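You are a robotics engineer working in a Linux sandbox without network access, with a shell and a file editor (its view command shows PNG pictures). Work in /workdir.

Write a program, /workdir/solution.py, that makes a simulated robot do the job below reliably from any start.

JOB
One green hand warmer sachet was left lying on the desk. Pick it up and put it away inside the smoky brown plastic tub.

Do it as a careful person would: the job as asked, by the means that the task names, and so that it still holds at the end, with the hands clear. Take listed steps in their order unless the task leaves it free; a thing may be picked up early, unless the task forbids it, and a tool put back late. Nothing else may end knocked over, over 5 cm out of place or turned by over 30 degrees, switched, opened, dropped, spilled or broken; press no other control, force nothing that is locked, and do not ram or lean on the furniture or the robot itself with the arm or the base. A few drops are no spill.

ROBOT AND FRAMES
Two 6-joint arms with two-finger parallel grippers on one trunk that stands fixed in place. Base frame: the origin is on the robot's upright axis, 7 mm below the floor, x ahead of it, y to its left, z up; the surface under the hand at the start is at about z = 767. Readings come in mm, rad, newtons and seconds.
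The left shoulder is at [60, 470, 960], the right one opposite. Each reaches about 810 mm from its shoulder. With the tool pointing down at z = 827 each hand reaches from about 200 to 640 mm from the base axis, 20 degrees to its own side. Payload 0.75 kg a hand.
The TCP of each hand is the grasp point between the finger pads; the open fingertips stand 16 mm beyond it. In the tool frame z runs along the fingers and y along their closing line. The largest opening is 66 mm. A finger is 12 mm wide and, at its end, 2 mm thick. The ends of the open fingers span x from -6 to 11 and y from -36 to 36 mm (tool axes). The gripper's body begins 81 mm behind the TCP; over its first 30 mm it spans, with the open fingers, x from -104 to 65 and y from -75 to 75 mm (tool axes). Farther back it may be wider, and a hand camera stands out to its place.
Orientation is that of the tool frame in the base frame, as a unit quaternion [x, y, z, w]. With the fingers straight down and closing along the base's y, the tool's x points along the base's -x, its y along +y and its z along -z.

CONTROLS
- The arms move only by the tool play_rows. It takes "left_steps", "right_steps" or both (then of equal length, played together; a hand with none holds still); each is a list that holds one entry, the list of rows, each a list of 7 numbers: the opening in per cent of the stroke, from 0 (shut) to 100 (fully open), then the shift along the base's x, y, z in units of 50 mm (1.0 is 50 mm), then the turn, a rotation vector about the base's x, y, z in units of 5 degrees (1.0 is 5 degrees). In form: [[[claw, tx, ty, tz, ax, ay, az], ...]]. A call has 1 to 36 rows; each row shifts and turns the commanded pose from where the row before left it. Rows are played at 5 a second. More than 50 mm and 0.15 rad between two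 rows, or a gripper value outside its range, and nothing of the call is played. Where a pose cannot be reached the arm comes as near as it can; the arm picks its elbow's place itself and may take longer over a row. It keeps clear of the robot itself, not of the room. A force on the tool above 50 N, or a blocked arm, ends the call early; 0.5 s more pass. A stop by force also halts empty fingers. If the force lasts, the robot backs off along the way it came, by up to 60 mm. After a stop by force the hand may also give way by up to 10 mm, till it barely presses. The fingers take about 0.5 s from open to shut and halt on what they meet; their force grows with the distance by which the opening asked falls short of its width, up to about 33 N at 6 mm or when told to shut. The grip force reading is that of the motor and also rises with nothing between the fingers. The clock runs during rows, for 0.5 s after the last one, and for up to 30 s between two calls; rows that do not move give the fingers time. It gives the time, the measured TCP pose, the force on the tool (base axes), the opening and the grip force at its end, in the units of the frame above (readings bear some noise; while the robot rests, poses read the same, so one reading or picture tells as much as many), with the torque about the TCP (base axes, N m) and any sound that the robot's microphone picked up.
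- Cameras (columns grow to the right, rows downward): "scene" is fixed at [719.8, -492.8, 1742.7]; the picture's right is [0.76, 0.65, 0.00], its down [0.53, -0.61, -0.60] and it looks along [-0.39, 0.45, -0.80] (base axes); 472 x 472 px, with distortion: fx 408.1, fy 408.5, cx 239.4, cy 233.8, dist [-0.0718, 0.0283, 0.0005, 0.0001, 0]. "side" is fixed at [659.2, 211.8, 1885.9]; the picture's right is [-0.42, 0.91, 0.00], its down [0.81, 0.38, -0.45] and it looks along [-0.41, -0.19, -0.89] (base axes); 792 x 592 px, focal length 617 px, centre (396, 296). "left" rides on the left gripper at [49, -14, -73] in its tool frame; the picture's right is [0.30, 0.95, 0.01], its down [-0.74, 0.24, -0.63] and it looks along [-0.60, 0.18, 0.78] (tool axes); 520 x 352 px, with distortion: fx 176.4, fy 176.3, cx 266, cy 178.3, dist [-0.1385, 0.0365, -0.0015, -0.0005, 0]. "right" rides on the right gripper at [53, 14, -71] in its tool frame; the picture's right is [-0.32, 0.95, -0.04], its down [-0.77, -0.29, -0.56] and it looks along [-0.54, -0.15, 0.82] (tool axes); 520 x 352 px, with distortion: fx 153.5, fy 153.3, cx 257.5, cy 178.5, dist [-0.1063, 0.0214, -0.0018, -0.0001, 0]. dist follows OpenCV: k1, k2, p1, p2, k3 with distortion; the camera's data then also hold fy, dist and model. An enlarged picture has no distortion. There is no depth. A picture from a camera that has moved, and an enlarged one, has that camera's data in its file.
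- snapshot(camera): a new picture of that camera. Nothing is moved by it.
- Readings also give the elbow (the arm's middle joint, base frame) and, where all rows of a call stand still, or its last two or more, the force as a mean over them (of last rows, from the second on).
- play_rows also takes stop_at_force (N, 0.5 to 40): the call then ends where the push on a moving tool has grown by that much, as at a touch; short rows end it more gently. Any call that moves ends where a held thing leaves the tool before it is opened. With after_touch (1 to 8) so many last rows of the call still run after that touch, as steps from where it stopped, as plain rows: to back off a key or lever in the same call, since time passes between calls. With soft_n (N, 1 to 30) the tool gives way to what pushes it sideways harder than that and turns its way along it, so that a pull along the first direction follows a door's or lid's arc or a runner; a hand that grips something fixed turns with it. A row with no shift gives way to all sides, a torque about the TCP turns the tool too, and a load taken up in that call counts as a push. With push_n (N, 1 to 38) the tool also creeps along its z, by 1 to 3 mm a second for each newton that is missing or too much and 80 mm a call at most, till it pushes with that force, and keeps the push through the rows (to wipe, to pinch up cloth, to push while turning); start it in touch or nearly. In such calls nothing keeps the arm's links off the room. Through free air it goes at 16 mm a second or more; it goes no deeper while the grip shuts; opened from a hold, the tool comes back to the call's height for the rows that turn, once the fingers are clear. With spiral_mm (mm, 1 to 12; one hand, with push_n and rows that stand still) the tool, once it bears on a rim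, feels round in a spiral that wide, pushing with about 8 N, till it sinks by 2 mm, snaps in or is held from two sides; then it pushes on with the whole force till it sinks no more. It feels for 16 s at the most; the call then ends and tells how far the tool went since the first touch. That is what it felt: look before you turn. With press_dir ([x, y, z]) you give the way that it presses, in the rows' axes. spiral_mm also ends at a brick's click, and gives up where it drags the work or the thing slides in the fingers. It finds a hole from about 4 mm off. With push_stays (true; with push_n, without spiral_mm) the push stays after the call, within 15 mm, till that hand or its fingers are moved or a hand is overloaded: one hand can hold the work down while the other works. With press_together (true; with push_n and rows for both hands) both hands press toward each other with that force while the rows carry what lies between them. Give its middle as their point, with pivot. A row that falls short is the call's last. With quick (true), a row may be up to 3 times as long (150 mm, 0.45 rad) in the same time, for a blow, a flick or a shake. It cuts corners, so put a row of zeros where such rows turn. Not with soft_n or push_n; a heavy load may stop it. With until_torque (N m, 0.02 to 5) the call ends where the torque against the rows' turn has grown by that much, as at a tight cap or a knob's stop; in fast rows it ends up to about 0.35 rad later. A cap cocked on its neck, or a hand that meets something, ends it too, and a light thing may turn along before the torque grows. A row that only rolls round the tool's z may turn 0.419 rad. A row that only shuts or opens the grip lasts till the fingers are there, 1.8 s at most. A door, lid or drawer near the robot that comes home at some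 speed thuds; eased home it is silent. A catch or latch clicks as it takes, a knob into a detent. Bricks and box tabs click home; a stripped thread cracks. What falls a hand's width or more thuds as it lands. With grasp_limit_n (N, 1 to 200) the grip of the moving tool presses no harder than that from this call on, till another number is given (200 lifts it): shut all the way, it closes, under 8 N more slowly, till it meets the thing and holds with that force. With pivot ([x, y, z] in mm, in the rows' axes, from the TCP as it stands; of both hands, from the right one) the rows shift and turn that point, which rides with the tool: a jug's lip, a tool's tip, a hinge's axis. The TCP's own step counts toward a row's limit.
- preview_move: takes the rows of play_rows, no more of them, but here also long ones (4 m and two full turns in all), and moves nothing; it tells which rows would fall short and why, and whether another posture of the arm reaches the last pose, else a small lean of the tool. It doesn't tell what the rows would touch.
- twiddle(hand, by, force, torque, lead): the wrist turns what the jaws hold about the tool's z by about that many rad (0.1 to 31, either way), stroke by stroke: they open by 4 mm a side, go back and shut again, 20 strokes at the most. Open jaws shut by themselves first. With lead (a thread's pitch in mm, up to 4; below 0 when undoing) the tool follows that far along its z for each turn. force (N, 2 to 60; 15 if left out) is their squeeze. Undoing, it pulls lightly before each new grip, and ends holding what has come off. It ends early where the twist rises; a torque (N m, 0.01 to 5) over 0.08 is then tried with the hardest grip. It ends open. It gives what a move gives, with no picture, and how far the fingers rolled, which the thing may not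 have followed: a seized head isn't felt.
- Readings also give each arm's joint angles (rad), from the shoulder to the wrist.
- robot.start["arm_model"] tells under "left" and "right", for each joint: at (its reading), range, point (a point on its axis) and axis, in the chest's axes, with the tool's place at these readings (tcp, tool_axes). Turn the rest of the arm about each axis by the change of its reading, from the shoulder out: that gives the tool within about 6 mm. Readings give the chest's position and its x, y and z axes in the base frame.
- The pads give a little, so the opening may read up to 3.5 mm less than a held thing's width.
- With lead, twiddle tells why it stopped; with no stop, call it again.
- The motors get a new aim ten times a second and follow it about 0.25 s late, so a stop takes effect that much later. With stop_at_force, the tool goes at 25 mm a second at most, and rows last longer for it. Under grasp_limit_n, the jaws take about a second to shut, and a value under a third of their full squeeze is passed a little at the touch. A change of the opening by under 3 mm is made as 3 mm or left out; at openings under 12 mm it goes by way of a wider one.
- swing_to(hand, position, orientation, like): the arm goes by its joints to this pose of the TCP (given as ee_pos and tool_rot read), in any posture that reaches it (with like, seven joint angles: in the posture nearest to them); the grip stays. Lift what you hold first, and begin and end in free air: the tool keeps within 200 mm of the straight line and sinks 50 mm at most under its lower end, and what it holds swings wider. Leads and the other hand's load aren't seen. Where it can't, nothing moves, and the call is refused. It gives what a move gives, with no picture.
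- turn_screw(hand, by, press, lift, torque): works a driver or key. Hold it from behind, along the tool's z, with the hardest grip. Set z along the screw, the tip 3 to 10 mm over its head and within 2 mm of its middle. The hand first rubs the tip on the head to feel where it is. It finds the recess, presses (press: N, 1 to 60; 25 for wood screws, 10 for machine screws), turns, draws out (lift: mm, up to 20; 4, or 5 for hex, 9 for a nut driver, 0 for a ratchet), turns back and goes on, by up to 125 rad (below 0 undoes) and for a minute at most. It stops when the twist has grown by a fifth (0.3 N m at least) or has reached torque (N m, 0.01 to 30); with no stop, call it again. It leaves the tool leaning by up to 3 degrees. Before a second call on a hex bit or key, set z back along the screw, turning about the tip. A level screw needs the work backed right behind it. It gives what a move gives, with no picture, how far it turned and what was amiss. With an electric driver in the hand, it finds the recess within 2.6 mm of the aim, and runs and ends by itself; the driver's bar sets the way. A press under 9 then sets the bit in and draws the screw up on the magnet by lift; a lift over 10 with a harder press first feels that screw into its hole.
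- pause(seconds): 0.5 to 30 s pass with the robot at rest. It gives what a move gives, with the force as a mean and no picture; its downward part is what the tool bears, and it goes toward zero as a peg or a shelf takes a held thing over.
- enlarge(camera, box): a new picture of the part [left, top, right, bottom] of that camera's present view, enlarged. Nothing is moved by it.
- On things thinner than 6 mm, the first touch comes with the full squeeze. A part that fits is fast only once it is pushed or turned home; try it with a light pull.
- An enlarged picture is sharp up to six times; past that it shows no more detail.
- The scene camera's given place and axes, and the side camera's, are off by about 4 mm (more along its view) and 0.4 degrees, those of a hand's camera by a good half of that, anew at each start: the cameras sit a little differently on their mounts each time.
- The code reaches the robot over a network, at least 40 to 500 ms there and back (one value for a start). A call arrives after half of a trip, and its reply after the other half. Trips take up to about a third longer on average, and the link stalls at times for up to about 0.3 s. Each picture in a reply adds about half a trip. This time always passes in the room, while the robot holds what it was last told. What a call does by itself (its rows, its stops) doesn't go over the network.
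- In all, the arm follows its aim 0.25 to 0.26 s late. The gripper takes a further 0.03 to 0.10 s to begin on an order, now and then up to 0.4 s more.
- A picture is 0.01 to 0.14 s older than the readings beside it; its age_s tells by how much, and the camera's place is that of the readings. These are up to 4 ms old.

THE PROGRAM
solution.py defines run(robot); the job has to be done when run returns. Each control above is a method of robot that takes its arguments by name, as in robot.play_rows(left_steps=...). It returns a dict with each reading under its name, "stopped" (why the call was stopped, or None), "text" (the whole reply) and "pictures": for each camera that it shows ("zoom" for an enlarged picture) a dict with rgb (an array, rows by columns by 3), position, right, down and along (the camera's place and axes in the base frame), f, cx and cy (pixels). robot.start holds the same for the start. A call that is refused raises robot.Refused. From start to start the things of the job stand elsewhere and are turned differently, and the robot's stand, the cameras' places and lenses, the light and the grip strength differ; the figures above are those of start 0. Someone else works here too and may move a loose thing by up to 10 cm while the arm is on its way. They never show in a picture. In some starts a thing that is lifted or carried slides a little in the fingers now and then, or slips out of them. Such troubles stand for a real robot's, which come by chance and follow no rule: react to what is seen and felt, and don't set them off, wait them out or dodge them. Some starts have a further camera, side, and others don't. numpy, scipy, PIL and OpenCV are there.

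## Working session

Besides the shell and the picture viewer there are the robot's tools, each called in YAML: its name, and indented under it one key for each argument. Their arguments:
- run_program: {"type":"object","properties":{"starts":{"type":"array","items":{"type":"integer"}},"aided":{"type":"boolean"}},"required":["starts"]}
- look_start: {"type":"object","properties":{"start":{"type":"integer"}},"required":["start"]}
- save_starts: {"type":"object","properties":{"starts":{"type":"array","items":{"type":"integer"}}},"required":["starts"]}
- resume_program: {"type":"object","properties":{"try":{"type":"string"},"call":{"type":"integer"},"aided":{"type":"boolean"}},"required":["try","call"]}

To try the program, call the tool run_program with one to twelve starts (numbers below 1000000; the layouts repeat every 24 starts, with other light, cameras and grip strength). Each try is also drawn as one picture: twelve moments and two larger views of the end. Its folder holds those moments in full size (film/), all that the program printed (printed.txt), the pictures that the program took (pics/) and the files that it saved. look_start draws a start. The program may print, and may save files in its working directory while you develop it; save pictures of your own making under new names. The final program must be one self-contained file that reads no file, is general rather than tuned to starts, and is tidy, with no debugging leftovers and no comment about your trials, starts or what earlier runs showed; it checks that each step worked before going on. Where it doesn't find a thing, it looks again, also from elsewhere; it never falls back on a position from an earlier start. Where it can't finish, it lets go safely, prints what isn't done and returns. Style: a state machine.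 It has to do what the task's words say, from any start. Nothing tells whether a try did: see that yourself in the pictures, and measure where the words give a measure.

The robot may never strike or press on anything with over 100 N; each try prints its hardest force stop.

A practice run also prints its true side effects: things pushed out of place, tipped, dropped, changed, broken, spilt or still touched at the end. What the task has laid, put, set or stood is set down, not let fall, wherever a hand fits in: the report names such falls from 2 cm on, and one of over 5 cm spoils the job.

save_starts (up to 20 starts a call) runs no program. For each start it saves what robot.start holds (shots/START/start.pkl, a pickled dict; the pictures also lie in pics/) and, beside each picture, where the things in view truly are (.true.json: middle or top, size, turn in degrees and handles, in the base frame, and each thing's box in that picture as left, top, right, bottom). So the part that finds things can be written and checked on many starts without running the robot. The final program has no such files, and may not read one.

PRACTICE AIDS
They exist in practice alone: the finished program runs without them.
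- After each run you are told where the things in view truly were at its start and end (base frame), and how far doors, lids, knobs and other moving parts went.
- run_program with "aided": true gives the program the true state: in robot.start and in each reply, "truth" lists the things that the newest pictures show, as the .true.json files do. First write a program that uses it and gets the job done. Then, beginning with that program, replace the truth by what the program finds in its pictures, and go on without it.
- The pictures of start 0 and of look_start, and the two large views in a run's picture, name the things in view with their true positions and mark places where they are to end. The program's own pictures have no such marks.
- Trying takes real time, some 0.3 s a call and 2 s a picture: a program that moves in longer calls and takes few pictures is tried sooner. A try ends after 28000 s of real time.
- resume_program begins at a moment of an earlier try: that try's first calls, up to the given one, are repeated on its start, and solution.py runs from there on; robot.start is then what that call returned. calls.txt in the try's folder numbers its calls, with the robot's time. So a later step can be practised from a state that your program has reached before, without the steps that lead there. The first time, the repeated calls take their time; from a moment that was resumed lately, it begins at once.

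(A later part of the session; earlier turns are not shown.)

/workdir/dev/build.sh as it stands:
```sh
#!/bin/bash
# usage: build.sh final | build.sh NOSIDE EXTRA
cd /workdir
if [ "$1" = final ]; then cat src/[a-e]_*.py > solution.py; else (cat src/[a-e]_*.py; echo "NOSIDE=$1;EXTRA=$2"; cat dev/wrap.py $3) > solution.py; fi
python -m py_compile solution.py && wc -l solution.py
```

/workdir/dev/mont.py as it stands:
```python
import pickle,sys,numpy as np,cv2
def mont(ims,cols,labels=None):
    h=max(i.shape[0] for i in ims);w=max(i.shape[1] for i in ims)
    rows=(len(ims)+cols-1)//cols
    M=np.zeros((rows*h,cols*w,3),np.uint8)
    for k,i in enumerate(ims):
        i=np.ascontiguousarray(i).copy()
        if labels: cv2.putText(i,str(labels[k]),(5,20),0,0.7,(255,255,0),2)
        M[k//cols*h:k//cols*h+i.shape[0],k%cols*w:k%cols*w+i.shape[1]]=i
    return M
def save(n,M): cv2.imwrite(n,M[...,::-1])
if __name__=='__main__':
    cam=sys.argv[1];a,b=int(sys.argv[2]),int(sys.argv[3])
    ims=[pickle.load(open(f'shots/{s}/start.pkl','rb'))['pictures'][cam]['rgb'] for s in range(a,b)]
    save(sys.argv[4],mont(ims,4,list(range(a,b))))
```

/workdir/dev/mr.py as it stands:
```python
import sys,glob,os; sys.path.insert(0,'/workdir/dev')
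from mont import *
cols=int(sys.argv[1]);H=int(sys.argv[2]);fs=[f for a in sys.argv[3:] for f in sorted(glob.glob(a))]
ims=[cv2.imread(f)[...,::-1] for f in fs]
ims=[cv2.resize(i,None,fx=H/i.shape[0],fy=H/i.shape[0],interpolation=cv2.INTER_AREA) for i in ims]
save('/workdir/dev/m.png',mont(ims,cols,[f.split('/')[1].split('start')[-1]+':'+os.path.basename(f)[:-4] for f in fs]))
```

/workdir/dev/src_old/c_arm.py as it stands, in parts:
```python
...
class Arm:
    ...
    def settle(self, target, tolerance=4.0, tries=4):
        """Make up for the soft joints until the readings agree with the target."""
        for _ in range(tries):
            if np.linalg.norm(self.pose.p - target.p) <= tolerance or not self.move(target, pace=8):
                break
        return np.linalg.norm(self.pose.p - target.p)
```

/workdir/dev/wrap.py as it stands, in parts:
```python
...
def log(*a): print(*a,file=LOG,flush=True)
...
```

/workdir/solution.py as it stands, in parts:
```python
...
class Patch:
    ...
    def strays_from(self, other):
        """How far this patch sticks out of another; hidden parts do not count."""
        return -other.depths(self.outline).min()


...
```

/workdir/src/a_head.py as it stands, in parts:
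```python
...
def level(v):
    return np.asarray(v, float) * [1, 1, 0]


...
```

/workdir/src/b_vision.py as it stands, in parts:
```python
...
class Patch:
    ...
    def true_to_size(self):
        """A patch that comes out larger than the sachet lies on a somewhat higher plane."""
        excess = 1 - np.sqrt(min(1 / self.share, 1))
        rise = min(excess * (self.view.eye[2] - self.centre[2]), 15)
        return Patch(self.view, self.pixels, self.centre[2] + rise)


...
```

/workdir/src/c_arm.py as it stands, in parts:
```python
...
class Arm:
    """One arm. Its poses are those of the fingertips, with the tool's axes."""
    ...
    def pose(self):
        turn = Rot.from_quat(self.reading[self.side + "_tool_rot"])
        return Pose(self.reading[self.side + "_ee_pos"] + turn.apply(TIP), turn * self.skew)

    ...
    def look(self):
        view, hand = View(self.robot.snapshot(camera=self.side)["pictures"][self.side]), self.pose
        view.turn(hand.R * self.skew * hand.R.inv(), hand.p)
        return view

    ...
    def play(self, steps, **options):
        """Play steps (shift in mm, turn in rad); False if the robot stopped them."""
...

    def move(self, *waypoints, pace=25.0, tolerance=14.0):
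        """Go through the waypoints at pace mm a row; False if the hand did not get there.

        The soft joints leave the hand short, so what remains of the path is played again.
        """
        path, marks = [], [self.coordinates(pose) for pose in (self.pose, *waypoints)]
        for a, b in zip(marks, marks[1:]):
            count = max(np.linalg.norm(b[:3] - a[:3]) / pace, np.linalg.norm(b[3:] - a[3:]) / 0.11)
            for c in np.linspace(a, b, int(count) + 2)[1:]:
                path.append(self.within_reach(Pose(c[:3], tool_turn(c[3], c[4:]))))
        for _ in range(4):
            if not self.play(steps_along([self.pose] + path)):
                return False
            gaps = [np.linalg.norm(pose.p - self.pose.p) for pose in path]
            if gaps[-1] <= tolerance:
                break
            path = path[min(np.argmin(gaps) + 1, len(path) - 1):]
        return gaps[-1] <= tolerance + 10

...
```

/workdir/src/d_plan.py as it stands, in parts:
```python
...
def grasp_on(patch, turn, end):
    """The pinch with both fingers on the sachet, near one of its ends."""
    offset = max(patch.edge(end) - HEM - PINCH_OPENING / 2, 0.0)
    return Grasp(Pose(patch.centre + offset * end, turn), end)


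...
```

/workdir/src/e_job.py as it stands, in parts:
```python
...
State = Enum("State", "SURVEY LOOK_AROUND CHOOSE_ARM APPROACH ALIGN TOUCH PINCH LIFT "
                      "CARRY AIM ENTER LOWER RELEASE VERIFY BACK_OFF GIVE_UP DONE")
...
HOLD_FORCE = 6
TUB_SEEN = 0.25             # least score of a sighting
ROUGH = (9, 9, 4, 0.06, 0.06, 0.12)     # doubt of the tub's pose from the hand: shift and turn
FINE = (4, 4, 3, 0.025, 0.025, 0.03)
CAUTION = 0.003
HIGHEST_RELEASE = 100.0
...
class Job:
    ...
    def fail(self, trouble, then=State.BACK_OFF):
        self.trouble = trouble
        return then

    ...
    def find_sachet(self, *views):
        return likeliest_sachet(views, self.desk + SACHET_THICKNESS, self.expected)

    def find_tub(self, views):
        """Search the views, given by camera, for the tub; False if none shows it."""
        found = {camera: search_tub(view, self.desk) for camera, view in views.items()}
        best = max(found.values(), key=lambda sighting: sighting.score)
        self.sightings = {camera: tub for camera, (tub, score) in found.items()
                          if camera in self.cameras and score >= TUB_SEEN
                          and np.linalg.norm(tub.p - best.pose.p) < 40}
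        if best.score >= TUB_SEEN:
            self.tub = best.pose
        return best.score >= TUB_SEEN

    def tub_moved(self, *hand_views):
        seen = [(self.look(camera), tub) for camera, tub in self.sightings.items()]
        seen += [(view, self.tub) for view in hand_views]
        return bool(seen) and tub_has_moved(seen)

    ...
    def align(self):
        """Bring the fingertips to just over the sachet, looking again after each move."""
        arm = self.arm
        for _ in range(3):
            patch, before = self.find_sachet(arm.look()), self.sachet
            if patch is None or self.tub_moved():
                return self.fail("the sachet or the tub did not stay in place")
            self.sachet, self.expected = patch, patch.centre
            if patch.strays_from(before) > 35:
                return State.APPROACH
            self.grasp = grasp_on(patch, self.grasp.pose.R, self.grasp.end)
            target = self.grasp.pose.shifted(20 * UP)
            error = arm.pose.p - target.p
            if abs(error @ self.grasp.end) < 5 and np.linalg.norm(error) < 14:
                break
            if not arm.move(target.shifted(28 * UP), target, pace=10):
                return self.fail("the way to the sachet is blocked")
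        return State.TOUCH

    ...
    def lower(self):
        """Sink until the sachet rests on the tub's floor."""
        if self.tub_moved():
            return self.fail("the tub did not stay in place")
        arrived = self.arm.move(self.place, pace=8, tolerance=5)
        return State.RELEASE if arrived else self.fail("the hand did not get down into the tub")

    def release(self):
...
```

View /workdir/shots/33/pics/000_side.png

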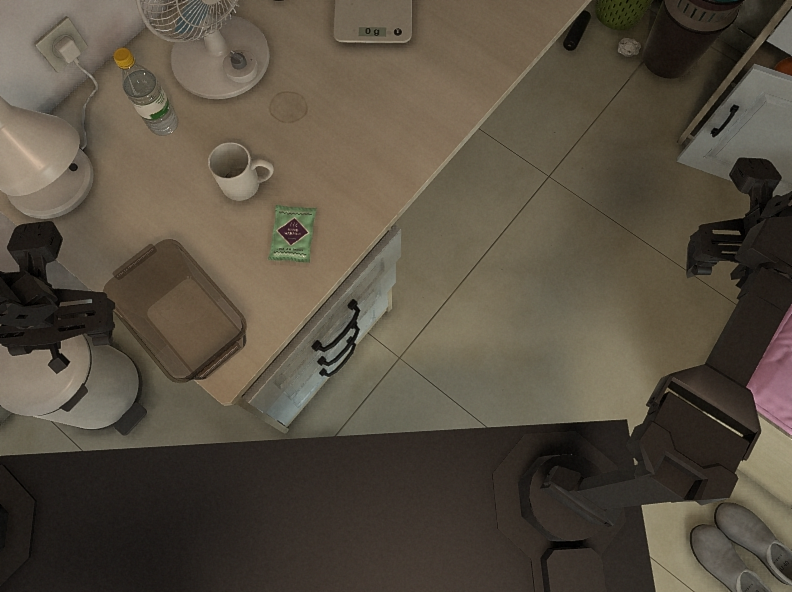

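```bash
cd /workdir && python - <<'E'
p='src/e_job.py';s=open(p).read()
def rep(a,b):
    global s
    assert s.count(a)==1,(s.count(a),a);s=s.replace(a,b)
rep('''TUB_SEEN = 0.25             # least score of a sighting
ROUGH = (9, 9, 4, 0.06, 0.06, 0.12)     # doubt of the tub's pose from the hand: shift and turn
FINE = (4, 4, 3, 0.025, 0.025, 0.03)
''','''TUB_FOUND = 0.25            # least score of a tub that is searched for
TUB_SEEN = 0.15             # and of one where it is expected, half hidden by the hand
ROUGH = (9, 9, 4, 0.06, 0.06, 0.12)     # doubt of the tub's pose from the hand: shift and turn
FINE = (3, 3, 2, 0.018, 0.018, 0.022)
''')
rep('''and score >= TUB_SEEN
                          and np''','''and score >= TUB_FOUND
                          and np''')
rep('''        if best.score >= TUB_SEEN:
            self.tub = best.pose
        return best.score >= TUB_SEEN''','''        if best.score >= TUB_FOUND:
            self.tub = best.pose
        return best.score >= TUB_FOUND''')
rep('''            patch, before = self.find_sachet(arm.look()), self.sachet
            if patch is None or self.tub_moved():
                return self.fail("the sachet or the tub did not stay in place")
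            self.sachet, self.expected = patch, patch.centre
            if patch.strays_from(before) > 35:
                return State.APPROACH
            self.grasp = grasp_on(patch, self.grasp.pose.R, self.grasp.end)
''','''            patch, planned = self.find_sachet(arm.look()), self.grasp
            if patch is None or self.tub_moved():
                return self.fail("the sachet or the tub did not stay in place")
            self.sachet, self.expected = patch.true_to_size(), patch.centre
            self.grasp = grasp_on(self.sachet, planned.pose.R, planned.end)
            if np.linalg.norm(level(self.grasp.pose.p - planned.pose.p)) > 32:
                return State.APPROACH
''')
rep('''        """Sink until the sachet rests on the tub's floor."""
        if self.tub_moved():
            return self.fail("the tub did not stay in place")
        arrived = self.arm.move(self.place, pace=8, tolerance=5)
        return State.RELEASE if arrived else self.fail("the hand did not get down into the tub")
''','''        """Sink until the sachet rests on the tub's floor, without bearing down on the tub."""
        if self.tub_moved():
            return self.fail("the tub did not stay in place")
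        self.arm.move(self.place, pace=8, tolerance=6, tries=2)
        if np.linalg.norm(self.arm.pose.p - self.place.p) > 20:
            return self.fail("the hand did not get down into the tub")
        return State.RELEASE
''')
open(p,'w').write(s)
p='src/c_arm.py';s=open(p).read()
rep('pace=25.0, tolerance=14.0):','pace=25.0, tolerance=14.0, tries=4):')
rep('''        for _ in range(4):
            if not self.play''','''        for _ in range(tries):
            if not self.play''')
open(p,'w').write(s)
E
dev/build.sh 0 0
```

```text
923 solution.py
```

run_program:
  starts: [133,135,136,137,138,139,143,140,130,121]
  aided: true

```text
start 133: the program ran to its end; ended at 81 s after 55 calls; force stops 0; side effects: none; picture: runs/015_start133/film.png
truly, at the start (base frame, mm): hand warmer sachet middle [551.0, -186.0, 755.0], turned -103.0 degrees; smoky brown tub middle [386.0, 12.0, 813.0], turned 136.0 degrees
truly, at the end (base frame, mm): hand warmer sachet middle [404.0, -3.0, 763.0]; smoky brown tub middle [386.0, 12.0, 813.0], turned 136.0 degrees
truly, parts that move: side unit top drawer slides from 0 (shut) to 360 (open) mm: 0 at the start, 0 to 0 on the way, 0 at the end; desk fan speed dial turns from 0 (shut) to 120 (open) degrees: 0 at the start, 0 to 0 on the way, 0 at the end; side unit middle drawer slides from 0 (shut) to 360 (open) mm: 0 at the start, 0 to 0 on the way, 0 at the end; kitchen scale tare button slides from 0 (shut) to 2 (open) mm: -0 at the start, -0 to -0 on the way, -0 at the end; desk fan vanes turns from 0 (shut) to 180 (open) degrees: 0 at the start, 0 to 0 on the way, 0 at the end
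Done: the sachet lies in the tub.
sur cho R app ali app ali tou pin lif car aim ent low 36 rel ver

start 135: the program ran to its end; ended at 72 s after 44 calls; force stops 0; side effects: none; picture: runs/015_start135/film.png
truly, at the start (base frame, mm): hand warmer sachet middle [559.0, -177.0, 773.0], turned 160.0 degrees; smoky brown tub middle [424.0, -4.0, 830.0], turned 140.0 degrees
truly, at the end (base frame, mm): hand warmer sachet middle [405.0, 5.0, 780.0]; smoky brown tub middle [421.0, 2.0, 830.0], turned 140.0 degrees
truly, parts that move: side unit top drawer slides from 0 (shut) to 360 (open) mm: 0 at the start, 0 to 0 on the way, 0 at the end; side unit middle drawer slides from 0 (shut) to 360 (open) mm: 54.7 at the start, 54.7 to 54.7 on the way, 54.7 at the end; desk fan speed dial turns from 0 (shut) to 120 (open) degrees: 0 at the start, 0 to 0 on the way, 0 at the end
Done: the sachet lies in the tub.
sur cho R app ali tou pin lif car aim ent low 22 rel ver

start 136: the program ran to its end; ended at 89 s after 57 calls; force stops 0; side effects: none; picture: runs/015_start136/film.png
truly, at the start (base frame, mm): hand warmer sachet middle [648.0, -113.0, 754.0], turned 29.0 degrees; smoky brown tub middle [471.0, 46.0, 812.0], turned 57.0 degrees; lid middle [757.0, 182.0, 961.0], turned -98.0 degrees
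truly, at the end (base frame, mm): hand warmer sachet middle [500.0, 93.0, 766.0]; smoky brown tub middle [497.0, 55.0, 812.0], turned 55.0 degrees
truly, parts that move: side unit top drawer slides from 0 (shut) to 360 (open) mm: 0 at the start, 0 to 0 on the way, 0 at the end; desk fan speed dial turns from 0 (shut) to 120 (open) degrees: 0 at the start, 0 to 0 on the way, 0 at the end; desk fan vanes turns from 0 (shut) to 180 (open) degrees: 0 at the start, 0 to 0 on the way, 0 at the end; side unit middle drawer slides from 0 (shut) to 360 (open) mm: 0 at the start, 0 to 0 on the way, 0 at the end; desk lamp switch slides from 0 (shut) to 2 (open) mm: -0 at the start, -0 to -0 on the way, -0 at the end
Done: the sachet lies in the tub.
sur cho R app ali app ali tou pin lif car aim ent low 35 rel ver

start 137: the program ran to its end; ended at 67 s after 43 calls; force stops 0; side effects: none; picture: runs/015_start137/film.png
truly, at the start (base frame, mm): hand warmer sachet middle [517.0, -37.0, 758.0], turned -50.0 degrees; smoky brown tub middle [384.0, 66.0, 816.0], turned 40.0 degrees; lid middle [756.0, 187.0, 965.0], turned -119.0 degrees
truly, at the end (base frame, mm): hand warmer sachet middle [401.0, 80.0, 765.0]; smoky brown tub middle [384.0, 66.0, 816.0], turned 40.0 degrees
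truly, parts that move: side unit top drawer slides from 0 (shut) to 360 (open) mm: 0 at the start, 0 to 0 on the way, 0 at the end; side unit middle drawer slides from 0 (shut) to 360 (open) mm: 0 at the start, 0 to 0 on the way, 0 at the end; desk lamp switch slides from 0 (shut) to 2 (open) mm: -0 at the start, -0 to -0 on the way, -0 at the end; desk fan speed dial turns from 0 (shut) to 120 (open) degrees: 0 at the start, 0 to 0 on the way, 0 at the end
Done: the sachet lies in the tub.
sur cho R app ali tou pin lif car aim ent low 28 rel ver

start 138: the program ran to its end; ended at 79 s after 57 calls; force stops 0; side effects: none; picture: runs/015_start138/film.png
truly, at the start (base frame, mm): hand warmer sachet middle [489.0, -120.0, 755.0], turned -37.0 degrees; smoky brown tub middle [406.0, 71.0, 813.0], turned -121.0 degrees
truly, at the end (base frame, mm): hand warmer sachet middle [420.0, 104.0, 771.0]; smoky brown tub middle [406.0, 71.0, 813.0], turned -121.0 degrees
truly, parts that move: side unit top drawer slides from 0 (shut) to 360 (open) mm: 55 at the start, 55 to 55 on the way, 55 at the end; side unit middle drawer slides from 0 (shut) to 360 (open) mm: 61.4 at the start, 61.4 to 61.4 on the way, 61.4 at the end; desk fan speed dial turns from 0 (shut) to 120 (open) degrees: 0 at the start, 0 to 0 on the way, 0 at the end; desk fan vanes turns from 0 (shut) to 180 (open) degrees: 0 at the start, 0 to 0 on the way, 0 at the end
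Done: the sachet lies in the tub.
sur cho R app ali app ali tou pin lif car aim ent low 31 rel ver

start 139: the program ran to its end; ended at 68 s after 44 calls; force stops 0; side effects: none; picture: runs/015_start139/film.png
truly, at the start (base frame, mm): hand warmer sachet middle [579.0, -206.0, 762.0], turned -87.0 degrees; smoky brown tub middle [443.0, 48.0, 820.0], turned -139.0 degrees
truly, at the end (base frame, mm): hand warmer sachet middle [455.0, 64.0, 769.0]; smoky brown tub middle [443.0, 48.0, 820.0], turned -139.0 degrees
truly, parts that move: side unit top drawer slides from 0 (shut) to 360 (open) mm: 0 at the start, 0 to 0 on the way, 0 at the end; desk fan speed dial turns from 0 (shut) to 120 (open) degrees: 0 at the start, 0 to 0 on the way, 0 at the end; side unit middle drawer slides from 0 (shut) to 360 (open) mm: 0 at the start, 0 to 0 on the way, 0 at the end; desk lamp switch slides from 0 (shut) to 2 (open) mm: -0 at the start, -0 to -0 on the way, -0 at the end
Done: the sachet lies in the tub.
sur cho R app ali tou pin lif car aim ent low 26 rel ver

start 143: the program ran to its end; ended at 73 s after 45 calls; force stops 0; side effects: none; picture: runs/015_start143/film.png
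truly, at the start (base frame, mm): hand warmer sachet middle [599.0, -51.0, 763.0], turned 132.0 degrees; smoky brown tub middle [401.0, 91.0, 821.0], turned 51.0 degrees
truly, at the end (base frame, mm): hand warmer sachet middle [435.0, 118.0, 783.0]; smoky brown tub middle [404.0, 91.0, 821.0], turned 50.0 degrees
truly, parts that move: side unit top drawer slides from 0 (shut) to 360 (open) mm: 0 at the start, 0 to 0 on the way, 0 at the end; desk fan speed dial turns from 0 (shut) to 120 (open) degrees: 0 at the start, 0 to 0 on the way, 0 at the end; side unit middle drawer slides from 0 (shut) to 360 (open) mm: 0 at the start, 0 to 0 on the way, 0 at the end; desk fan vanes turns from 0 (shut) to 180 (open) degrees: 0 at the start, 0 to 0 on the way, 0 at the end
Done: the sachet lies in the tub.
sur cho R app ali tou pin lif car aim ent low 28 rel ver

start 140: the program ran to its end; ended at 276 s after 142 calls; force stops 0; side effects: smoke tub tipped; smoke tub was pushed out of place; smoke tub hangs over the edge; picture: runs/015_start140/film.png
truly, at the start (base frame, mm): hand warmer sachet middle [524.0, -55.0, 769.0], turned -59.0 degrees; smoky brown tub middle [397.0, 122.0, 826.0], turned -135.0 degrees
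truly, at the end (base frame, mm): hand warmer sachet middle [597.0, -84.0, 776.0]; smoky brown tub middle [490.0, -4.0, 831.0], turned -146.0 degrees
truly, parts that move: side unit top drawer slides from 0 (shut) to 360 (open) mm: 0 at the start, 0 to 0 on the way, 0 at the end; side unit middle drawer slides from 0 (shut) to 360 (open) mm: 32.2 at the start, 32.2 to 32.2 on the way, 32.2 at the end; desk fan speed dial turns from 0 (shut) to 120 (open) degrees: 0 at the start, 0 to 0 on the way, 0 at the end; desk fan vanes turns from 0 (shut) to 180 (open) degrees: 0 at the start, 0 to 0 on the way, 0 at the end
Not done: the sachet is not known to be in the tub; the tub did not stay in place.
sur cho L app ali ! bac sur cho R app ali tou pin lif car aim ! bac car aim ! bac car aim ! bac car aim ! bac car aim ! bac car aim ! bac car aim ent low ! 88 bac car aim ! bac car aim ent low 30 rel ver ! sur cho ! R LOOK sur cho R app ali tou pin lif car aim ent ! bac

start 130: the program ran to its end; ended at 67 s after 43 calls; force stops 0; side effects: none; picture: runs/015_start130/film.png
truly, at the start (base frame, mm): hand warmer sachet middle [520.0, -122.0, 758.0], turned -169.0 degrees; smoky brown tub middle [446.0, 72.0, 816.0], turned -139.0 degrees
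truly, at the end (base frame, mm): hand warmer sachet middle [462.0, 99.0, 774.0]; smoky brown tub middle [446.0, 72.0, 816.0], turned -139.0 degrees
truly, parts that move: side unit top drawer slides from 0 (shut) to 360 (open) mm: 0 at the start, 0 to 0 on the way, 0 at the end; side unit middle drawer slides from 0 (shut) to 360 (open) mm: 0 at the start, 0 to 0 on the way, 0 at the end; desk lamp switch slides from 0 (shut) to 2 (open) mm: -0 at the start, -0 to -0 on the way, -0 at the end
Done: the sachet lies in the tub.
sur cho R app ali tou pin lif car aim ent low 28 rel ver

start 121: the program ran to its end; ended at 69 s after 46 calls; force stops 0; side effects: none; picture: runs/015_start121/film.png
truly, at the start (base frame, mm): hand warmer sachet middle [606.0, -99.0, 767.0], turned 31.0 degrees; smoky brown tub middle [495.0, 87.0, 824.0], turned 33.0 degrees
truly, at the end (base frame, mm): hand warmer sachet middle [471.0, 65.0, 774.0]; smoky brown tub middle [495.0, 87.0, 824.0], turned 33.0 degrees
truly, parts that move: side unit top drawer slides from 0 (shut) to 360 (open) mm: 64.1 at the start, 64.1 to 64.1 on the way, 64.1 at the end; side unit middle drawer slides from 0 (shut) to 360 (open) mm: 0 at the start, 0 to 0 on the way, 0 at the end; desk fan speed dial turns from 0 (shut) to 120 (open) degrees: 0 at the start, 0 to 0 on the way, 0 at the end
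Done: the sachet lies in the tub.
sur cho R app ali tou pin lif car aim ent low 57 rel ver
```

```bash
cd /workdir && cat runs/015_start140/log.txt | dev/sq 150 | sed -n 1,95p
```

```text
SURVEY
 sachet 2 [522. -52.7 764. ] share 1.01 tips [-212.1 -182.8]
 tub [392.7 127.1 760. ] 48 0.70
 tub [396.6 128.6 760. ] 46 0.53
CHOOSE_ARM
 3 r 9.1 [16.8 -353. 72.5] -> [286.4 -471.2 1145.2] F [4.3 1.3 -4.6] w 66 0 S [524 -55 769] T [397 122 826]
APPROACH
 4 l 13.8 [174.9 -196.5 -252.9] -> [486.9 -29.5 858.1] F [2.6 -2.8 5.7] w 60 0.1 S [524 -55 769] T [397 122 826]
 grasp [507.6 -61.5 764. ] [-58.5 -29.9 -18.3 0. ] [-0.9 -0.5 -0. ] err [-17.3 25.7 79.6]
ALIGN
 sachet 5 [527.5 -54.2 764. ] share 1.01 tips [6.3 5.3]
 moved False 0.48/0.33[7 0] 0.40/0.24[0 7]
 8 l 17.3 [20.9 -27.7 -58.9] -> [508.5 -54.2 797.6] F [2.8 -4.2 5.1] w 60 0.1 S [552 -110 769] T [422 97 831]
 sachet 9 [550.4 -108.7 764. ] share 0.91 tips [-14.1 -22.6]
 moved True 0.15/0.30[49 -70] 0.07/0.21[7 -49]
 FAIL the sachet or the tub did not stay in place
 grasp [511.5 -63.3 764.6] [-58.5 -29.9 -18.3 0. ] [-0.9 -0.5 -0. ] err [0.7 3.1 18.4]
BACK_OFF
 12 l 19.5 [0. 0. 0.] -> [507.7 -53.4 794.6] F [6.2 -6.1 4.3] w 40 0 S [552 -110 769] T [422 97 831]
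 13 l 22.8 [-1.1 1.2 189.1] -> [507.1 -54.9 954.2] F [22.9 -25.2 1.5] w 40 0 S [552 -110 769] T [422 97 831]
 14 l 24.1 [-0.5 2.7 29.5] -> [506.7 -56.3 982.3] F [21.7 -24.1 2.9] w 40 0 S [552 -110 769] T [422 97 831]
 15 l 29.4 [-224.1 526.5 163.6] -> [286.9 469.9 1179.4] F [2.2 -1.6 -7.6] w 40 0.1 S [552 -110 769] T [422 97 831]
SURVEY
 sachet 17 [549.5 -107.9 764. ] share 1.01 tips [-563.2 -613.8]
 tub [458.8 48.5 760. ] 57 0.30
 tub [393. 82.6 760. ] 37 0.23
CHOOSE_ARM
APPROACH
 18 r 40.2 [268.6 312.9 -294.6] -> [549.3 -159.7 852.5] F [-12.9 -6.7 3.3] w 60 0.1 S [552 -110 769] T [422 97 831]
 grasp [533.7 -115.7 764. ] [-63.5 13.4 6.7 -0. ] [-0.9 -0.4 -0. ] err [12.7 -38.5 73.5]
ALIGN
 sachet 19 [547.6 -109.7 764. ] share 1.00 tips [3.3 -0.6]
 moved False 0.27/0.21[-7 0]
 21 r 43.3 [-13.2 36.9 -53.7] -> [537.2 -124.7 801.1] F [0.7 0.7 4.8] w 60 0.1 S [552 -110 769] T [422 97 831]
 sachet 22 [548.1 -108.2 764. ] share 1.12 tips [15.1 39.8]
 moved False 0.28/0.22[-7 0]
 grasp [532.2 -114.7 770.5] [-63.5 13.4 6.7 -0. ] [-0.9 -0.4 -0. ] err [2.1 -4.2 15.8]
TOUCH
 24 r 45.6 [0. 0. 0.] -> [537.4 -123.9 787.6] F [4.7 2.7 6.8] w 60 0.1 S [552 -110 769] T [422 97 831]
 25 r 47.3 [0. 0. 0.] -> [541.7 -124.2 787] F [-0.8 -3.1 10.8] w 60 0.6 S [553 -110 769] T [422 97 831]
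 sachet 26 [549.6 -109. 772.2] share 0.98 tips [14.7 34.8]
PINCH
 27 r 49.9 [0. 0. 0.] -> [535.5 -118.2 787.5] F [-19.5 -12 0.1] w 11.2 0.4 stopped in row 2 (hand): the held thing left the tool; the commanded pose i
 28 r 52.6 [0. 0. 0.] -> [539.9 -113.9 786.3] F [11 5.5 9.7] w 1.8 8 S [547 -106 773] T [422 97 831]
LIFT
 29 r 56.1 [-2.4 -1.8 205.9] -> [538.8 -116.4 954.6] F [13.1 9.2 -4] w 1.8 8.4 S [546 -108 928] T [422 97 831]
 30 r 57.4 [-1.3 0.7 37.6] -> [539 -115.2 989.5] F [2.5 2.3 -7.9] w 1.8 8.4 S [547 -105 962] T [422 97 831]
CARRY
 moved False 0.26/0.24[-7 -7]
 32 r 60.6 [-61. 168.3 1.5] -> [477.4 49.6 1018.6] F [-15.6 -20.3 -5.1] w 1.8 8.8 S [494 66 998] T [422 97 831]
 33 r 61.7 [0.6 3.5 -27.6] -> [477.7 53.6 993.3] F [-11.9 -16 -3.5] w 1.8 9 S [494 69 972] T [422 97 831]
 place [24. -12. 24.8] [-37.6 19. -14.6 0. ] desk 768 tubz 768
AIM
 SIGHT 34 False 0.01 [0. 0. 0.] yaw 0 skew [0. 0. 0.] abs [458.8 48.5 768.2]
 FAIL the tub was not seen under the hand
 place [24. -12. 24.8] [-37.6 19. -14.6 0. ] desk 768 tubz 768
BACK_OFF
CARRY
 tub [382.5 98.1 768.2] 39 0.14
 tub [458.3 36.8 768.2] 52 0.29
 tub [398.6 71.4 768.2] 38 0.21
 38 r 70.1 [-7. -14.5 -1.6] -> [469.1 42.7 987.8] F [-3.6 -4.1 0.9] w 1.8 9 S [485 56 963] T [422 97 831]
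 place [18. -6. 33.] [-38.2 15.7 -12.4 0. ] desk 768 tubz 768
AIM
 SIGHT 39 False 0.02 [0. 0. 0.] yaw 0 skew [0. 0. 0.] abs [458.3 36.8 768.2]
 FAIL the tub was not seen under the hand
 place [18. -6. 33.] [-38.2 15.7 -12.4 0. ] desk 768 tubz 768
BACK_OFF
CARRY
 tub [618.8 206.5 768.2] 22 0.12
 tub [465.7 40.2 768.2] 57 0.31
 tub [405.7 74.8 768.2] 40 0.22
 43 r 78.6 [15.9 2.1 3.3] -> [484.8 44.4 992.4] F [4.9 6.7 5.7] w 1.8 8.5 S [502 58 968] T [422 97 831]
 place [24. -12. 33.] [-38.5 18.8 -14.9 0. ] desk 768 tubz 768
AIM
 SIGHT 44 False 0.02 [0. 0. 0.] yaw 0 skew [0. 0. 0.] abs [465.7 40.2 768.2]
 FAIL the tub was not seen under the hand
 place [24. -12. 33.] [-38.5 18.8 -14.9 0. ] desk 768 tubz 768
BACK_OFF
CARRY
 tub [634. 209.6 768.2] 21 0.10
 tub [468.8 29.3 768.2] 71 0.32
 tub [401.8 72.1 768.2] 34 0.19
 48 r 93.5 [-23.4 -1.7 -1. ] -> [461.8 40.6 991.9] F [-19.8 -25.7 -7.9] w 1.8 8.5 S [462 47 961] T [422 97 831]
 place [18. 6. 33.] [160.7 15.5 -12.7 0. ] desk 768 tubz 768
AIM
 SIGHT 49 False 0.01 [0. 0. 0.] yaw 0 skew [0. 0. 0.] abs [468.8 29.3 768.2]
 FAIL the tub was not seen under the hand
 place [18. 6. 33.] [160.7 15.5 -12.7 0. ] desk 768 tubz 768
BACK_OFF
CARRY
 tub [405.7 75.4 768.2] 39 0.18
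 tub [467. 33.9 768.2] 48 0.32
 tub [405.1 75.7 768.2] 39 0.27
 53 r 108 [25.8 2.6 -0.8] -> [485.8 45.3 990.3] F [6.4 8.1 7.3] w 1.8 8.3 S [500 62 964] T [422 97 831]
```

View /workdir/runs/015_start140/film.png

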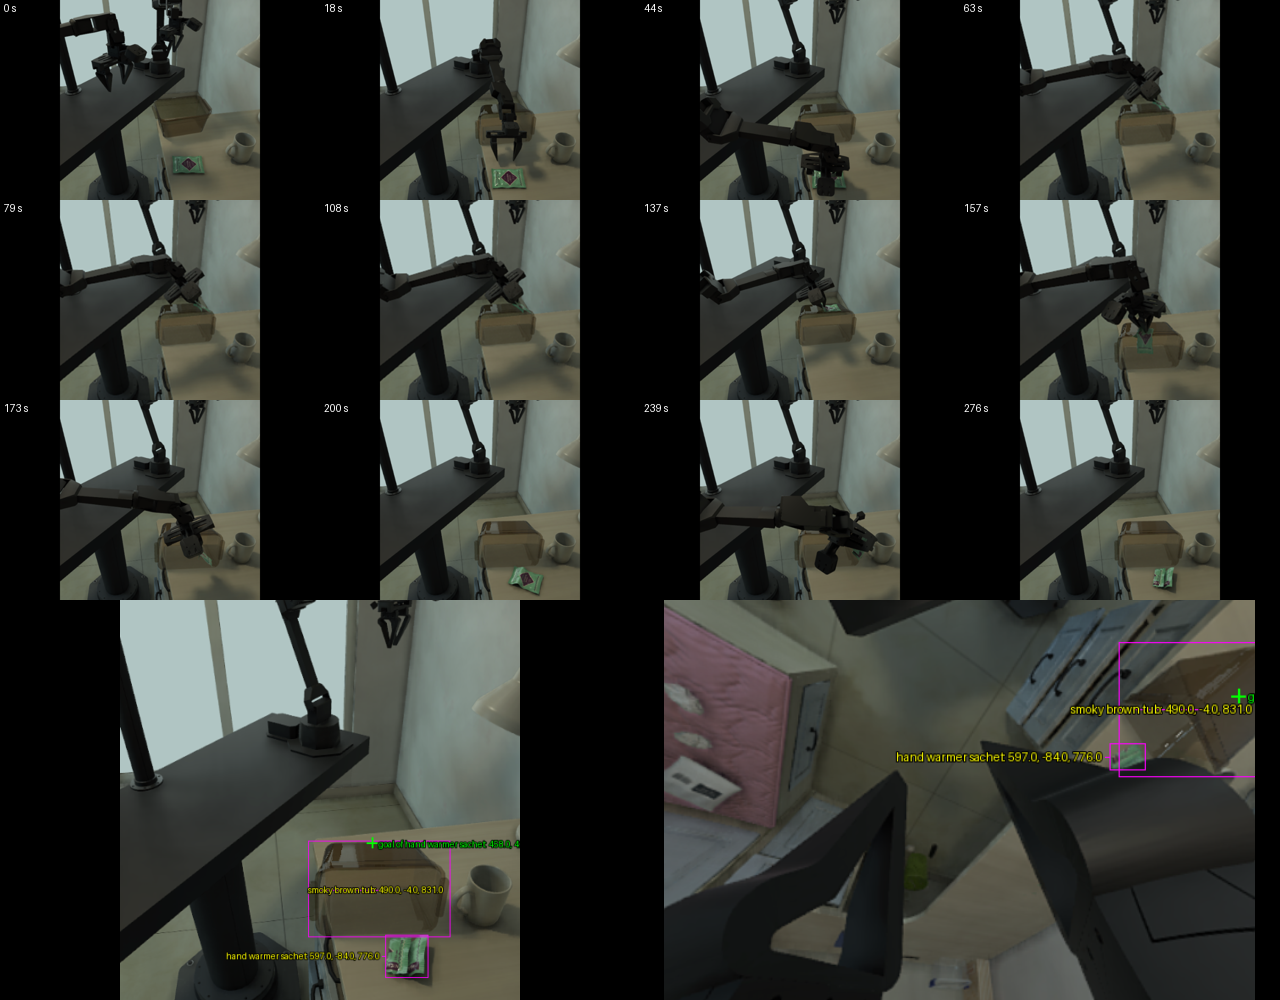

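```bash
cd /workdir && ls runs/015_start140/pics | grep png | head -12; ls runs/015_start140/film; head -12 runs/015_start140/calls.txt | cut -c1-200; python dev/mr.py 3 480 'runs/015_start140/pics/00[678]*.png' 'runs/015_start140/pics/01[012]*.png'
```

```text
000_left.png
000_right.png
000_scene.png
000_side.png
001_scene.png
002_side.png
006_left.png
007_scene.png
008_side.png
010_left.png
011_scene.png
012_side.png
00_0s.png
01_18s.png
02_44s.png
03_63s.png
04_79s.png
05_108s.png
06_137s.png
07_157s.png
08_173s.png
09_200s.png
10_239s.png
11_276s.png
1 0.1 s snapshot
2 0.4 s snapshot
3 9.1 s play_rows
4 13.8 s play_rows
5 14.0 s snapshot
6 14.3 s snapshot
7 14.6 s snapshot
8 17.3 s play_rows
9 17.5 s snapshot
10 17.7 s snapshot
11 18.1 s snapshot
12 19.5 s play_rows
```

View /workdir/dev/m.png

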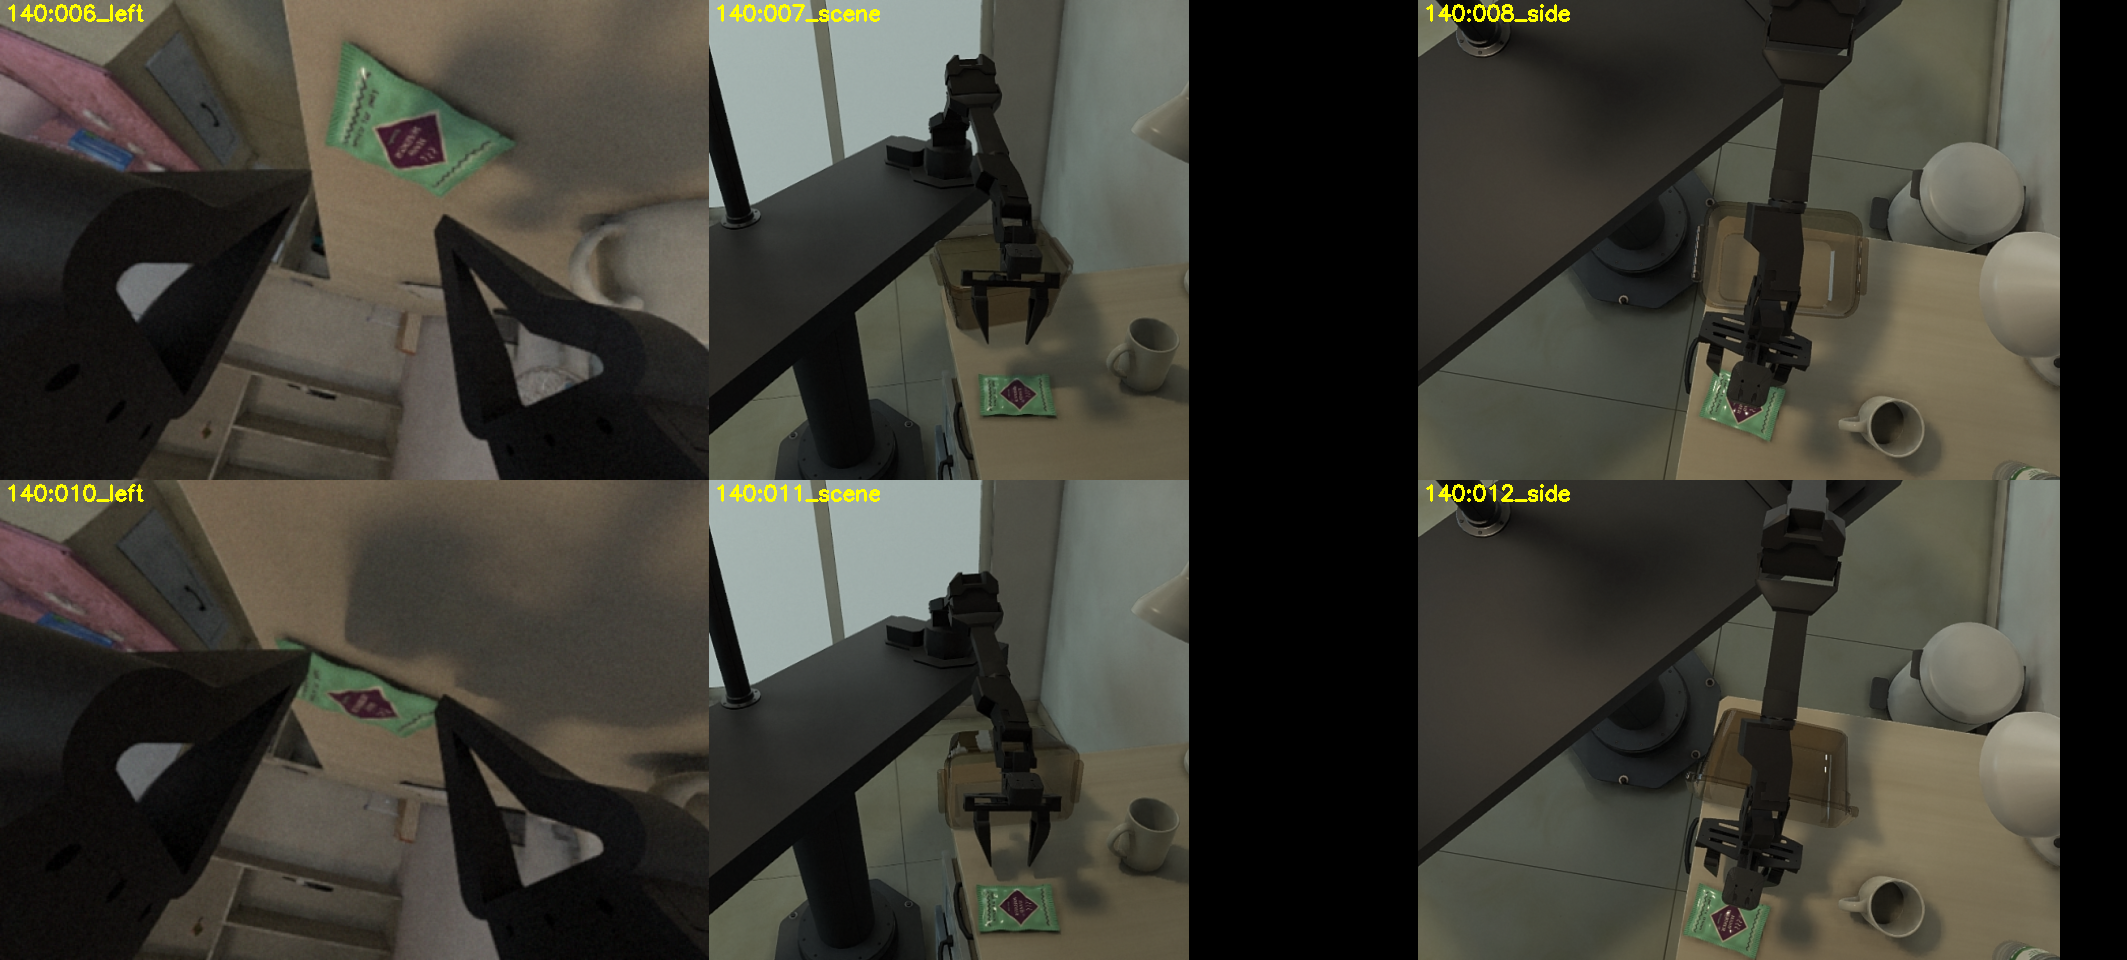

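```bash
cd /workdir && cat > dev/moves.py <<'E'
import sys,re,glob,numpy as np
for d in sorted(glob.glob(sys.argv[1])):
    try: L=open(d+'/log.txt').read().split('\n')
    except: continue
    S=T=None;st=None
    for l in L:
        if re.match('[A-Z_]+$',l): st=l
        m=re.search(r'(\d+) [lr] ([\d.]+) .*-> \[(.*?)\].* S \[(.*?)\] T \[(.*?)\]',l)
        if m:
            s,t=(np.array(eval('['+m.group(i)+']')) for i in(4,5));p=np.array(m.group(3).split(),float)
            if S is not None and (np.linalg.norm(t-T)>5 or (st in('APPROACH','ALIGN','CHOOSE_ARM','TOUCH') and np.linalg.norm(s-S)>8)):
                print(d[5:],st,m.group(1),'t',m.group(2),'dS',(s-S).astype(int),'dT',(t-T).astype(int),'tcp-S %d>%d'%(np.linalg.norm(P-S),np.linalg.norm(p-S)),'tcp-T %d>%d'%(np.linalg.norm(P-T),np.linalg.norm(p-T)))
            S,T,P=s,t,p
E
python dev/moves.py 'runs/01[0245]_*'; grep -v moved runs/015_start136/log.txt | dev/sq 150 | sed -n '/^CARRY/,/^VERIFY/p'
```

```text
CARRY
 35 r 56.3 [-171. 158.3 6.9] -> [492.9 58.5 990.2] F [-17.3 -20.5 -8.7] w 1.2 5.2 S [503 76 966] T [471 46 812]
 36 r 57.3 [-2.3 2.9 -21.9] -> [491.4 62.7 962.5] F [17.3 21.2 5.2] w 1.2 5.1 S [503 80 938] T [471 46 812]
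 place [36. -6. 49.] [-38.6 21.9 -17.5 0. ] desk 746 tubz 746
AIM
 SIGHT 37 True 0.33 [1.9 5.3 -1.7] yaw 0.3 skew [3.5 -0.5 0. ] abs [471.9 49.1 744. ]
 40 r 60.9 [3.1 -1.7 -70.3] -> [492.6 58.7 907.4] F [-19 -25.2 -3.2] w 1.2 5 S [506 71 879] T [471 46 812]
 41 r 62 [1.9 2.4 -15.4] -> [493.2 61.6 890.4] F [-9.2 -12.5 0.4] w 1.4 6.5 S [508 73 862] T [471 46 812]
 place [30. -12. 33.] [-33.2 19.5 -19.7 0. ] desk 746 tubz 744
ENTER
 SIGHT 42 True 0.18 [-0.1 -2.2 1.3] yaw -0.2 skew [1. 1. -0.] abs [471.8 47. 745.3]
 45 r 65.2 [9.7 -0.6 -48.7] -> [501.2 62.6 848.1] F [1.1 1.1 4.9] w 3.9 7.2 S [514 78 817] T [471 46 812]
 place [36. -18. 33.] [-31.7 21.5 -20.6 0. ] desk 746 tubz 745
 tail [47.7 -15.3 -2.3 -23.3] lowest 40.29072851190233
LOWER
 48 r 67.8 [1.8 -1.4 -55.2] -> [504 60.1 795.2] F [5.7 6.7 5.7] w 1.6 6.4 S [524 80 778] T [497 52 813]
 AT [35.8 -19.5 35.4] over desk 35
 tail [3.7 20.7 -6.3 -36.3] lowest 14.29072851190233
RELEASE
 49 r 69.6 [0. 0. 0.] -> [503.5 60.4 794.9] F [6.6 8.4 0.7] w 12.2 0.6 S [523 83 776] T [496 55 812]
 50 r 75.6 [0. 0. 0.] -> [503.2 60.6 794.9] F [-5.8 -6.3 -0.5] w 20.2 0.6 S [523 84 776] T [496 55 812]
 51 r 77 [0. 0. 0.] -> [503.8 60.2 794.8] F [11 13.9 0.7] w 26.5 0.4 S [523 85 776] T [496 55 812]
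 52 r 77.8 [0. 0. 0.] -> [503.8 60.1 796.1] F [-17.6 -23.8 0.1] w 40.2 0.2 S [517 87 776] T [496 55 812]
 53 r 80.9 [-1.4 -1.6 172.7] -> [503.6 59.2 932.6] F [-2.7 -3.1 -8] w 40.2 0.1 S [500 93 766] T [497 55 812]
 54 r 82.1 [-1.2 -0.8 36.3] -> [504.1 60.3 969.5] F [9.6 12.1 -2.2] w 40.2 0 S [500 93 766] T [497 55 812]
VERIFYTraceback (most recent call last):
  File "/workdir/dev/moves.py", line 10, in <module>
    s,t=(np.array(eval('['+m.group(i)+']')) for i in(4,5));p=np.array(m.group(3).split(),float)
                                                             ~~~~~~~~^^^^^^^^^^^^^^^^^^^^^^^^^^
ValueError: could not convert string to float: '435.8,'
```

```bash
cd /workdir && sed -i "s/m.group(3).split()/m.group(3).split(',')/" dev/moves.py && python dev/moves.py 'runs/01[0245]_*' | cut -c1-120
```

```text
010_start0 LOWER 32 t 51.3 dS [  6  -5 -34] dT [ 14 -15   0] tcp-S 39>13 tcp-T 27>29
010_start0 LOWER 51 t 76.6 dS [ -4  -7 -40] dT [ 4 -5  0] tcp-S 39>26 tcp-T 26>27
010_start21 LOWER 33 t 67.1 dS [ -3  -2 -32] dT [-10   3   0] tcp-S 40>21 tcp-T 18>30
012_start0 ALIGN 7 t 14.2 dS [-42  32   0] dT [0 0 0] tcp-S 96>36 tcp-T 237>209
012_start1 ALIGN 9 t 22.3 dS [ 46 -37   0] dT [0 0 0] tcp-S 101>32 tcp-T 226>233
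012_start14 ALIGN 8 t 16.2 dS [55  7  0] dT [0 0 0] tcp-S 98>36 tcp-T 224>229
012_start20 ALIGN 8 t 16.9 dS [-49  45   0] dT [0 0 0] tcp-S 99>37 tcp-T 268>219
012_start22 ALIGN 9 t 21.8 dS [ 32 -95   0] dT [0 0 0] tcp-S 106>34 tcp-T 220>237
012_start7 ENTER 30 t 46.8 dS [ -3   2 -55] dT [-4 -4  0] tcp-S 19>38 tcp-T 103>46
014_start106 ALIGN 8 t 16.3 dS [ 71 -15   0] dT [0 0 0] tcp-S 104>50 tcp-T 239>225
014_start106 LOWER 50 t 61.5 dS [ -8  -8 -16] dT [  3 -15   3] tcp-S 21>8 tcp-T 33>41
014_start106 BACK_OFF 51 t 64.9 dS [ -8  11 137] dT [-20 -13  -4] tcp-S 12>160 tcp-T 42>113
014_start107 RELEASE 37 t 50.6 dS [6 6 6] dT [13  2  0] tcp-S 26>26 tcp-T 33>33
014_start116 TOUCH 81 t 88.6 dS [-6  7  0] dT [0 0 0] tcp-S 37>52 tcp-T 207>194
014_start116 LOWER 114 t 125.2 dS [ -7 -12 -39] dT [  2 -13   0] tcp-S 43>14 tcp-T 41>12
015_start133 ALIGN 8 t 17.3 dS [60 18  0] dT [0 0 0] tcp-S 104>54 tcp-T 265>276
015_start135 LOWER 34 t 48.5 dS [ -8   4 -51] dT [-3  6  0] tcp-S 30>34 tcp-T 38>25
015_start136 ALIGN 8 t 16.3 dS [21 50  0] dT [0 0 0] tcp-S 115>46 tcp-T 252>247
015_start136 LOWER 48 t 67.8 dS [ 10   2 -39] dT [26  6  1] tcp-S 36>29 tcp-T 49>39
015_start138 ALIGN 8 t 15.5 dS [ 86 -49   0] dT [0 0 0] tcp-S 111>46 tcp-T 235>210
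015_start140 ALIGN 8 t 17.3 dS [ 28 -55   0] dT [ 25 -25   5] tcp-S 99>32 tcp-T 179>210
015_start140 ENTER 71 t 139.8 dS [  7  -8 -15] dT [ 37 -56   0] tcp-S 28>18 tcp-T 92>74
015_start140 ENTER 72 t 141.8 dS [ -5 -17 -92] dT [ 30 -45   0] tcp-S 24>75 tcp-T 96>45
015_start140 BACK_OFF 76 t 147.2 dS [  5   5 125] dT [ 3 -5  0] tcp-S 34>154 tcp-T 118>197
015_start140 LOWER 94 t 178.1 dS [  4   7 -40] dT [-3  7  0] tcp-S 33>22 tcp-T 115>112
```

```bash
cd /workdir && cat > dev/exp6.py <<'E'
def run(robot):
    import pickle
    class R: pass
    arm=Arm.__new__(Arm);arm.robot=robot;arm.side='left';arm.skew=Rot.identity();arm.opening=60;arm.shoulder=np.array([60,470,960.])
    arm.reading=robot.pause(seconds=0.5)
    print(arm.pose.p,arm.reading['left_joint angles'],arm.reading['left_elbow'])
    steps=[np.r_[20.9,-27.7,-30.9,0,0,0]/5]*5+[np.r_[0,0,-28,0,0,0]/3]*3
    for s in steps:
        arm.play([s]);r=robot.snapshot(camera='side');T={t['name']:t for t in r['truth']}
        print(arm.pose.p,arm.reading['left_force'],T.get('hand warmer sachet',{}).get('centre'),T['smoky brown tub']['centre'],T['smoky brown tub'].get('foot_top_z'))
E
dev/build.sh 0 0 dev/exp6.py
```

```text
933 solution.py
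```

resume_program:
  try: "015_start140"
  call: 7
  aided: true

```text
start 140: the program ran to its end; ended at 25 s after 17 calls; force stops 0; side effects: smoke tub tipped; smoke tub was pushed out of place; picture: runs/016_start140/film.png
truly, at the start (base frame, mm): hand warmer sachet middle [524.0, -55.0, 769.0], turned -59.0 degrees; smoky brown tub middle [397.0, 122.0, 826.0], turned -135.0 degrees
truly, at the end (base frame, mm): hand warmer sachet middle [550.0, -111.0, 769.0], turned -59.0 degrees; smoky brown tub middle [420.0, 101.0, 831.0], turned -146.0 degrees; mug middle [673.0, 81.0, 813.0], turned -130.0 degrees; side unit top drawer middle [596.0, 55.0, 624.0], slid to 0.0 (shut 0.0, open 360.0); lid middle [511.0, -19.0, 428.0], turned -139.0 degrees; side unit middle drawer middle [571.0, 33.0, 434.0], slid to 32.2 (shut 0.0, open 360.0); water bottle middle [879.0, 188.0, 872.0], turned -119.0 degrees; hairbrush middle [494.0, 137.0, 399.0], turned -134.0 degrees
truly, parts that move: side unit top drawer slides from 0 (shut) to 360 (open) mm: 0 at the start, 0 to 0 on the way, 0 at the end; side unit middle drawer slides from 0 (shut) to 360 (open) mm: 32.2 at the start, 32.2 to 32.2 on the way, 32.2 at the end
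[490.5 -35.4 843.5] [0.824, 0.827, 0.0, 1.073, 0.216, 0.653, -0.335] [237.0, 278.0, 1119.0]
[494.4 -39.6 840.5] [-14.6, 14.7, 4.5] [524.0, -55.0, 769.0] [400.0, 120.0, 829.0] [764.0, 894.0]
[501.3 -45.8 838.3] [-13.3, 16.2, 6.9] [524.0, -55.0, 769.0] [403.0, 117.0, 833.0] [763.0, 903.0]
[505.3 -51.2 830.1] [-15.1, 16.0, 2.7] [524.0, -55.0, 769.0] [399.0, 119.0, 844.0] [758.0, 929.0]
[507.4 -55.9 816.1] [-17.1, 20.1, 2.9] [537.0, -82.0, 769.0] [403.0, 117.0, 847.0] [756.0, 937.0]
[510.3 -60.7 807.9] [-18.6, 21.0, 2.1] [550.0, -111.0, 769.0] [407.0, 114.0, 848.0] [755.0, 942.0]
[509.9 -60.4 797.6] [-17.1, 18.1, 4.4] [550.0, -111.0, 769.0] [409.0, 114.0, 849.0] [753.0, 944.0]
[511.  -61.7 792.8] [2.7, -4.0, 4.3] [550.0, -111.0, 769.0] [420.0, 102.0, 847.0] [751.0, 944.0]
[510.8 -61.3 784.3] [3.7, -3.2, 4.3] [550.0, -111.0, 769.0] [420.0, 101.0, 831.0] [748.0, 914.0]
```

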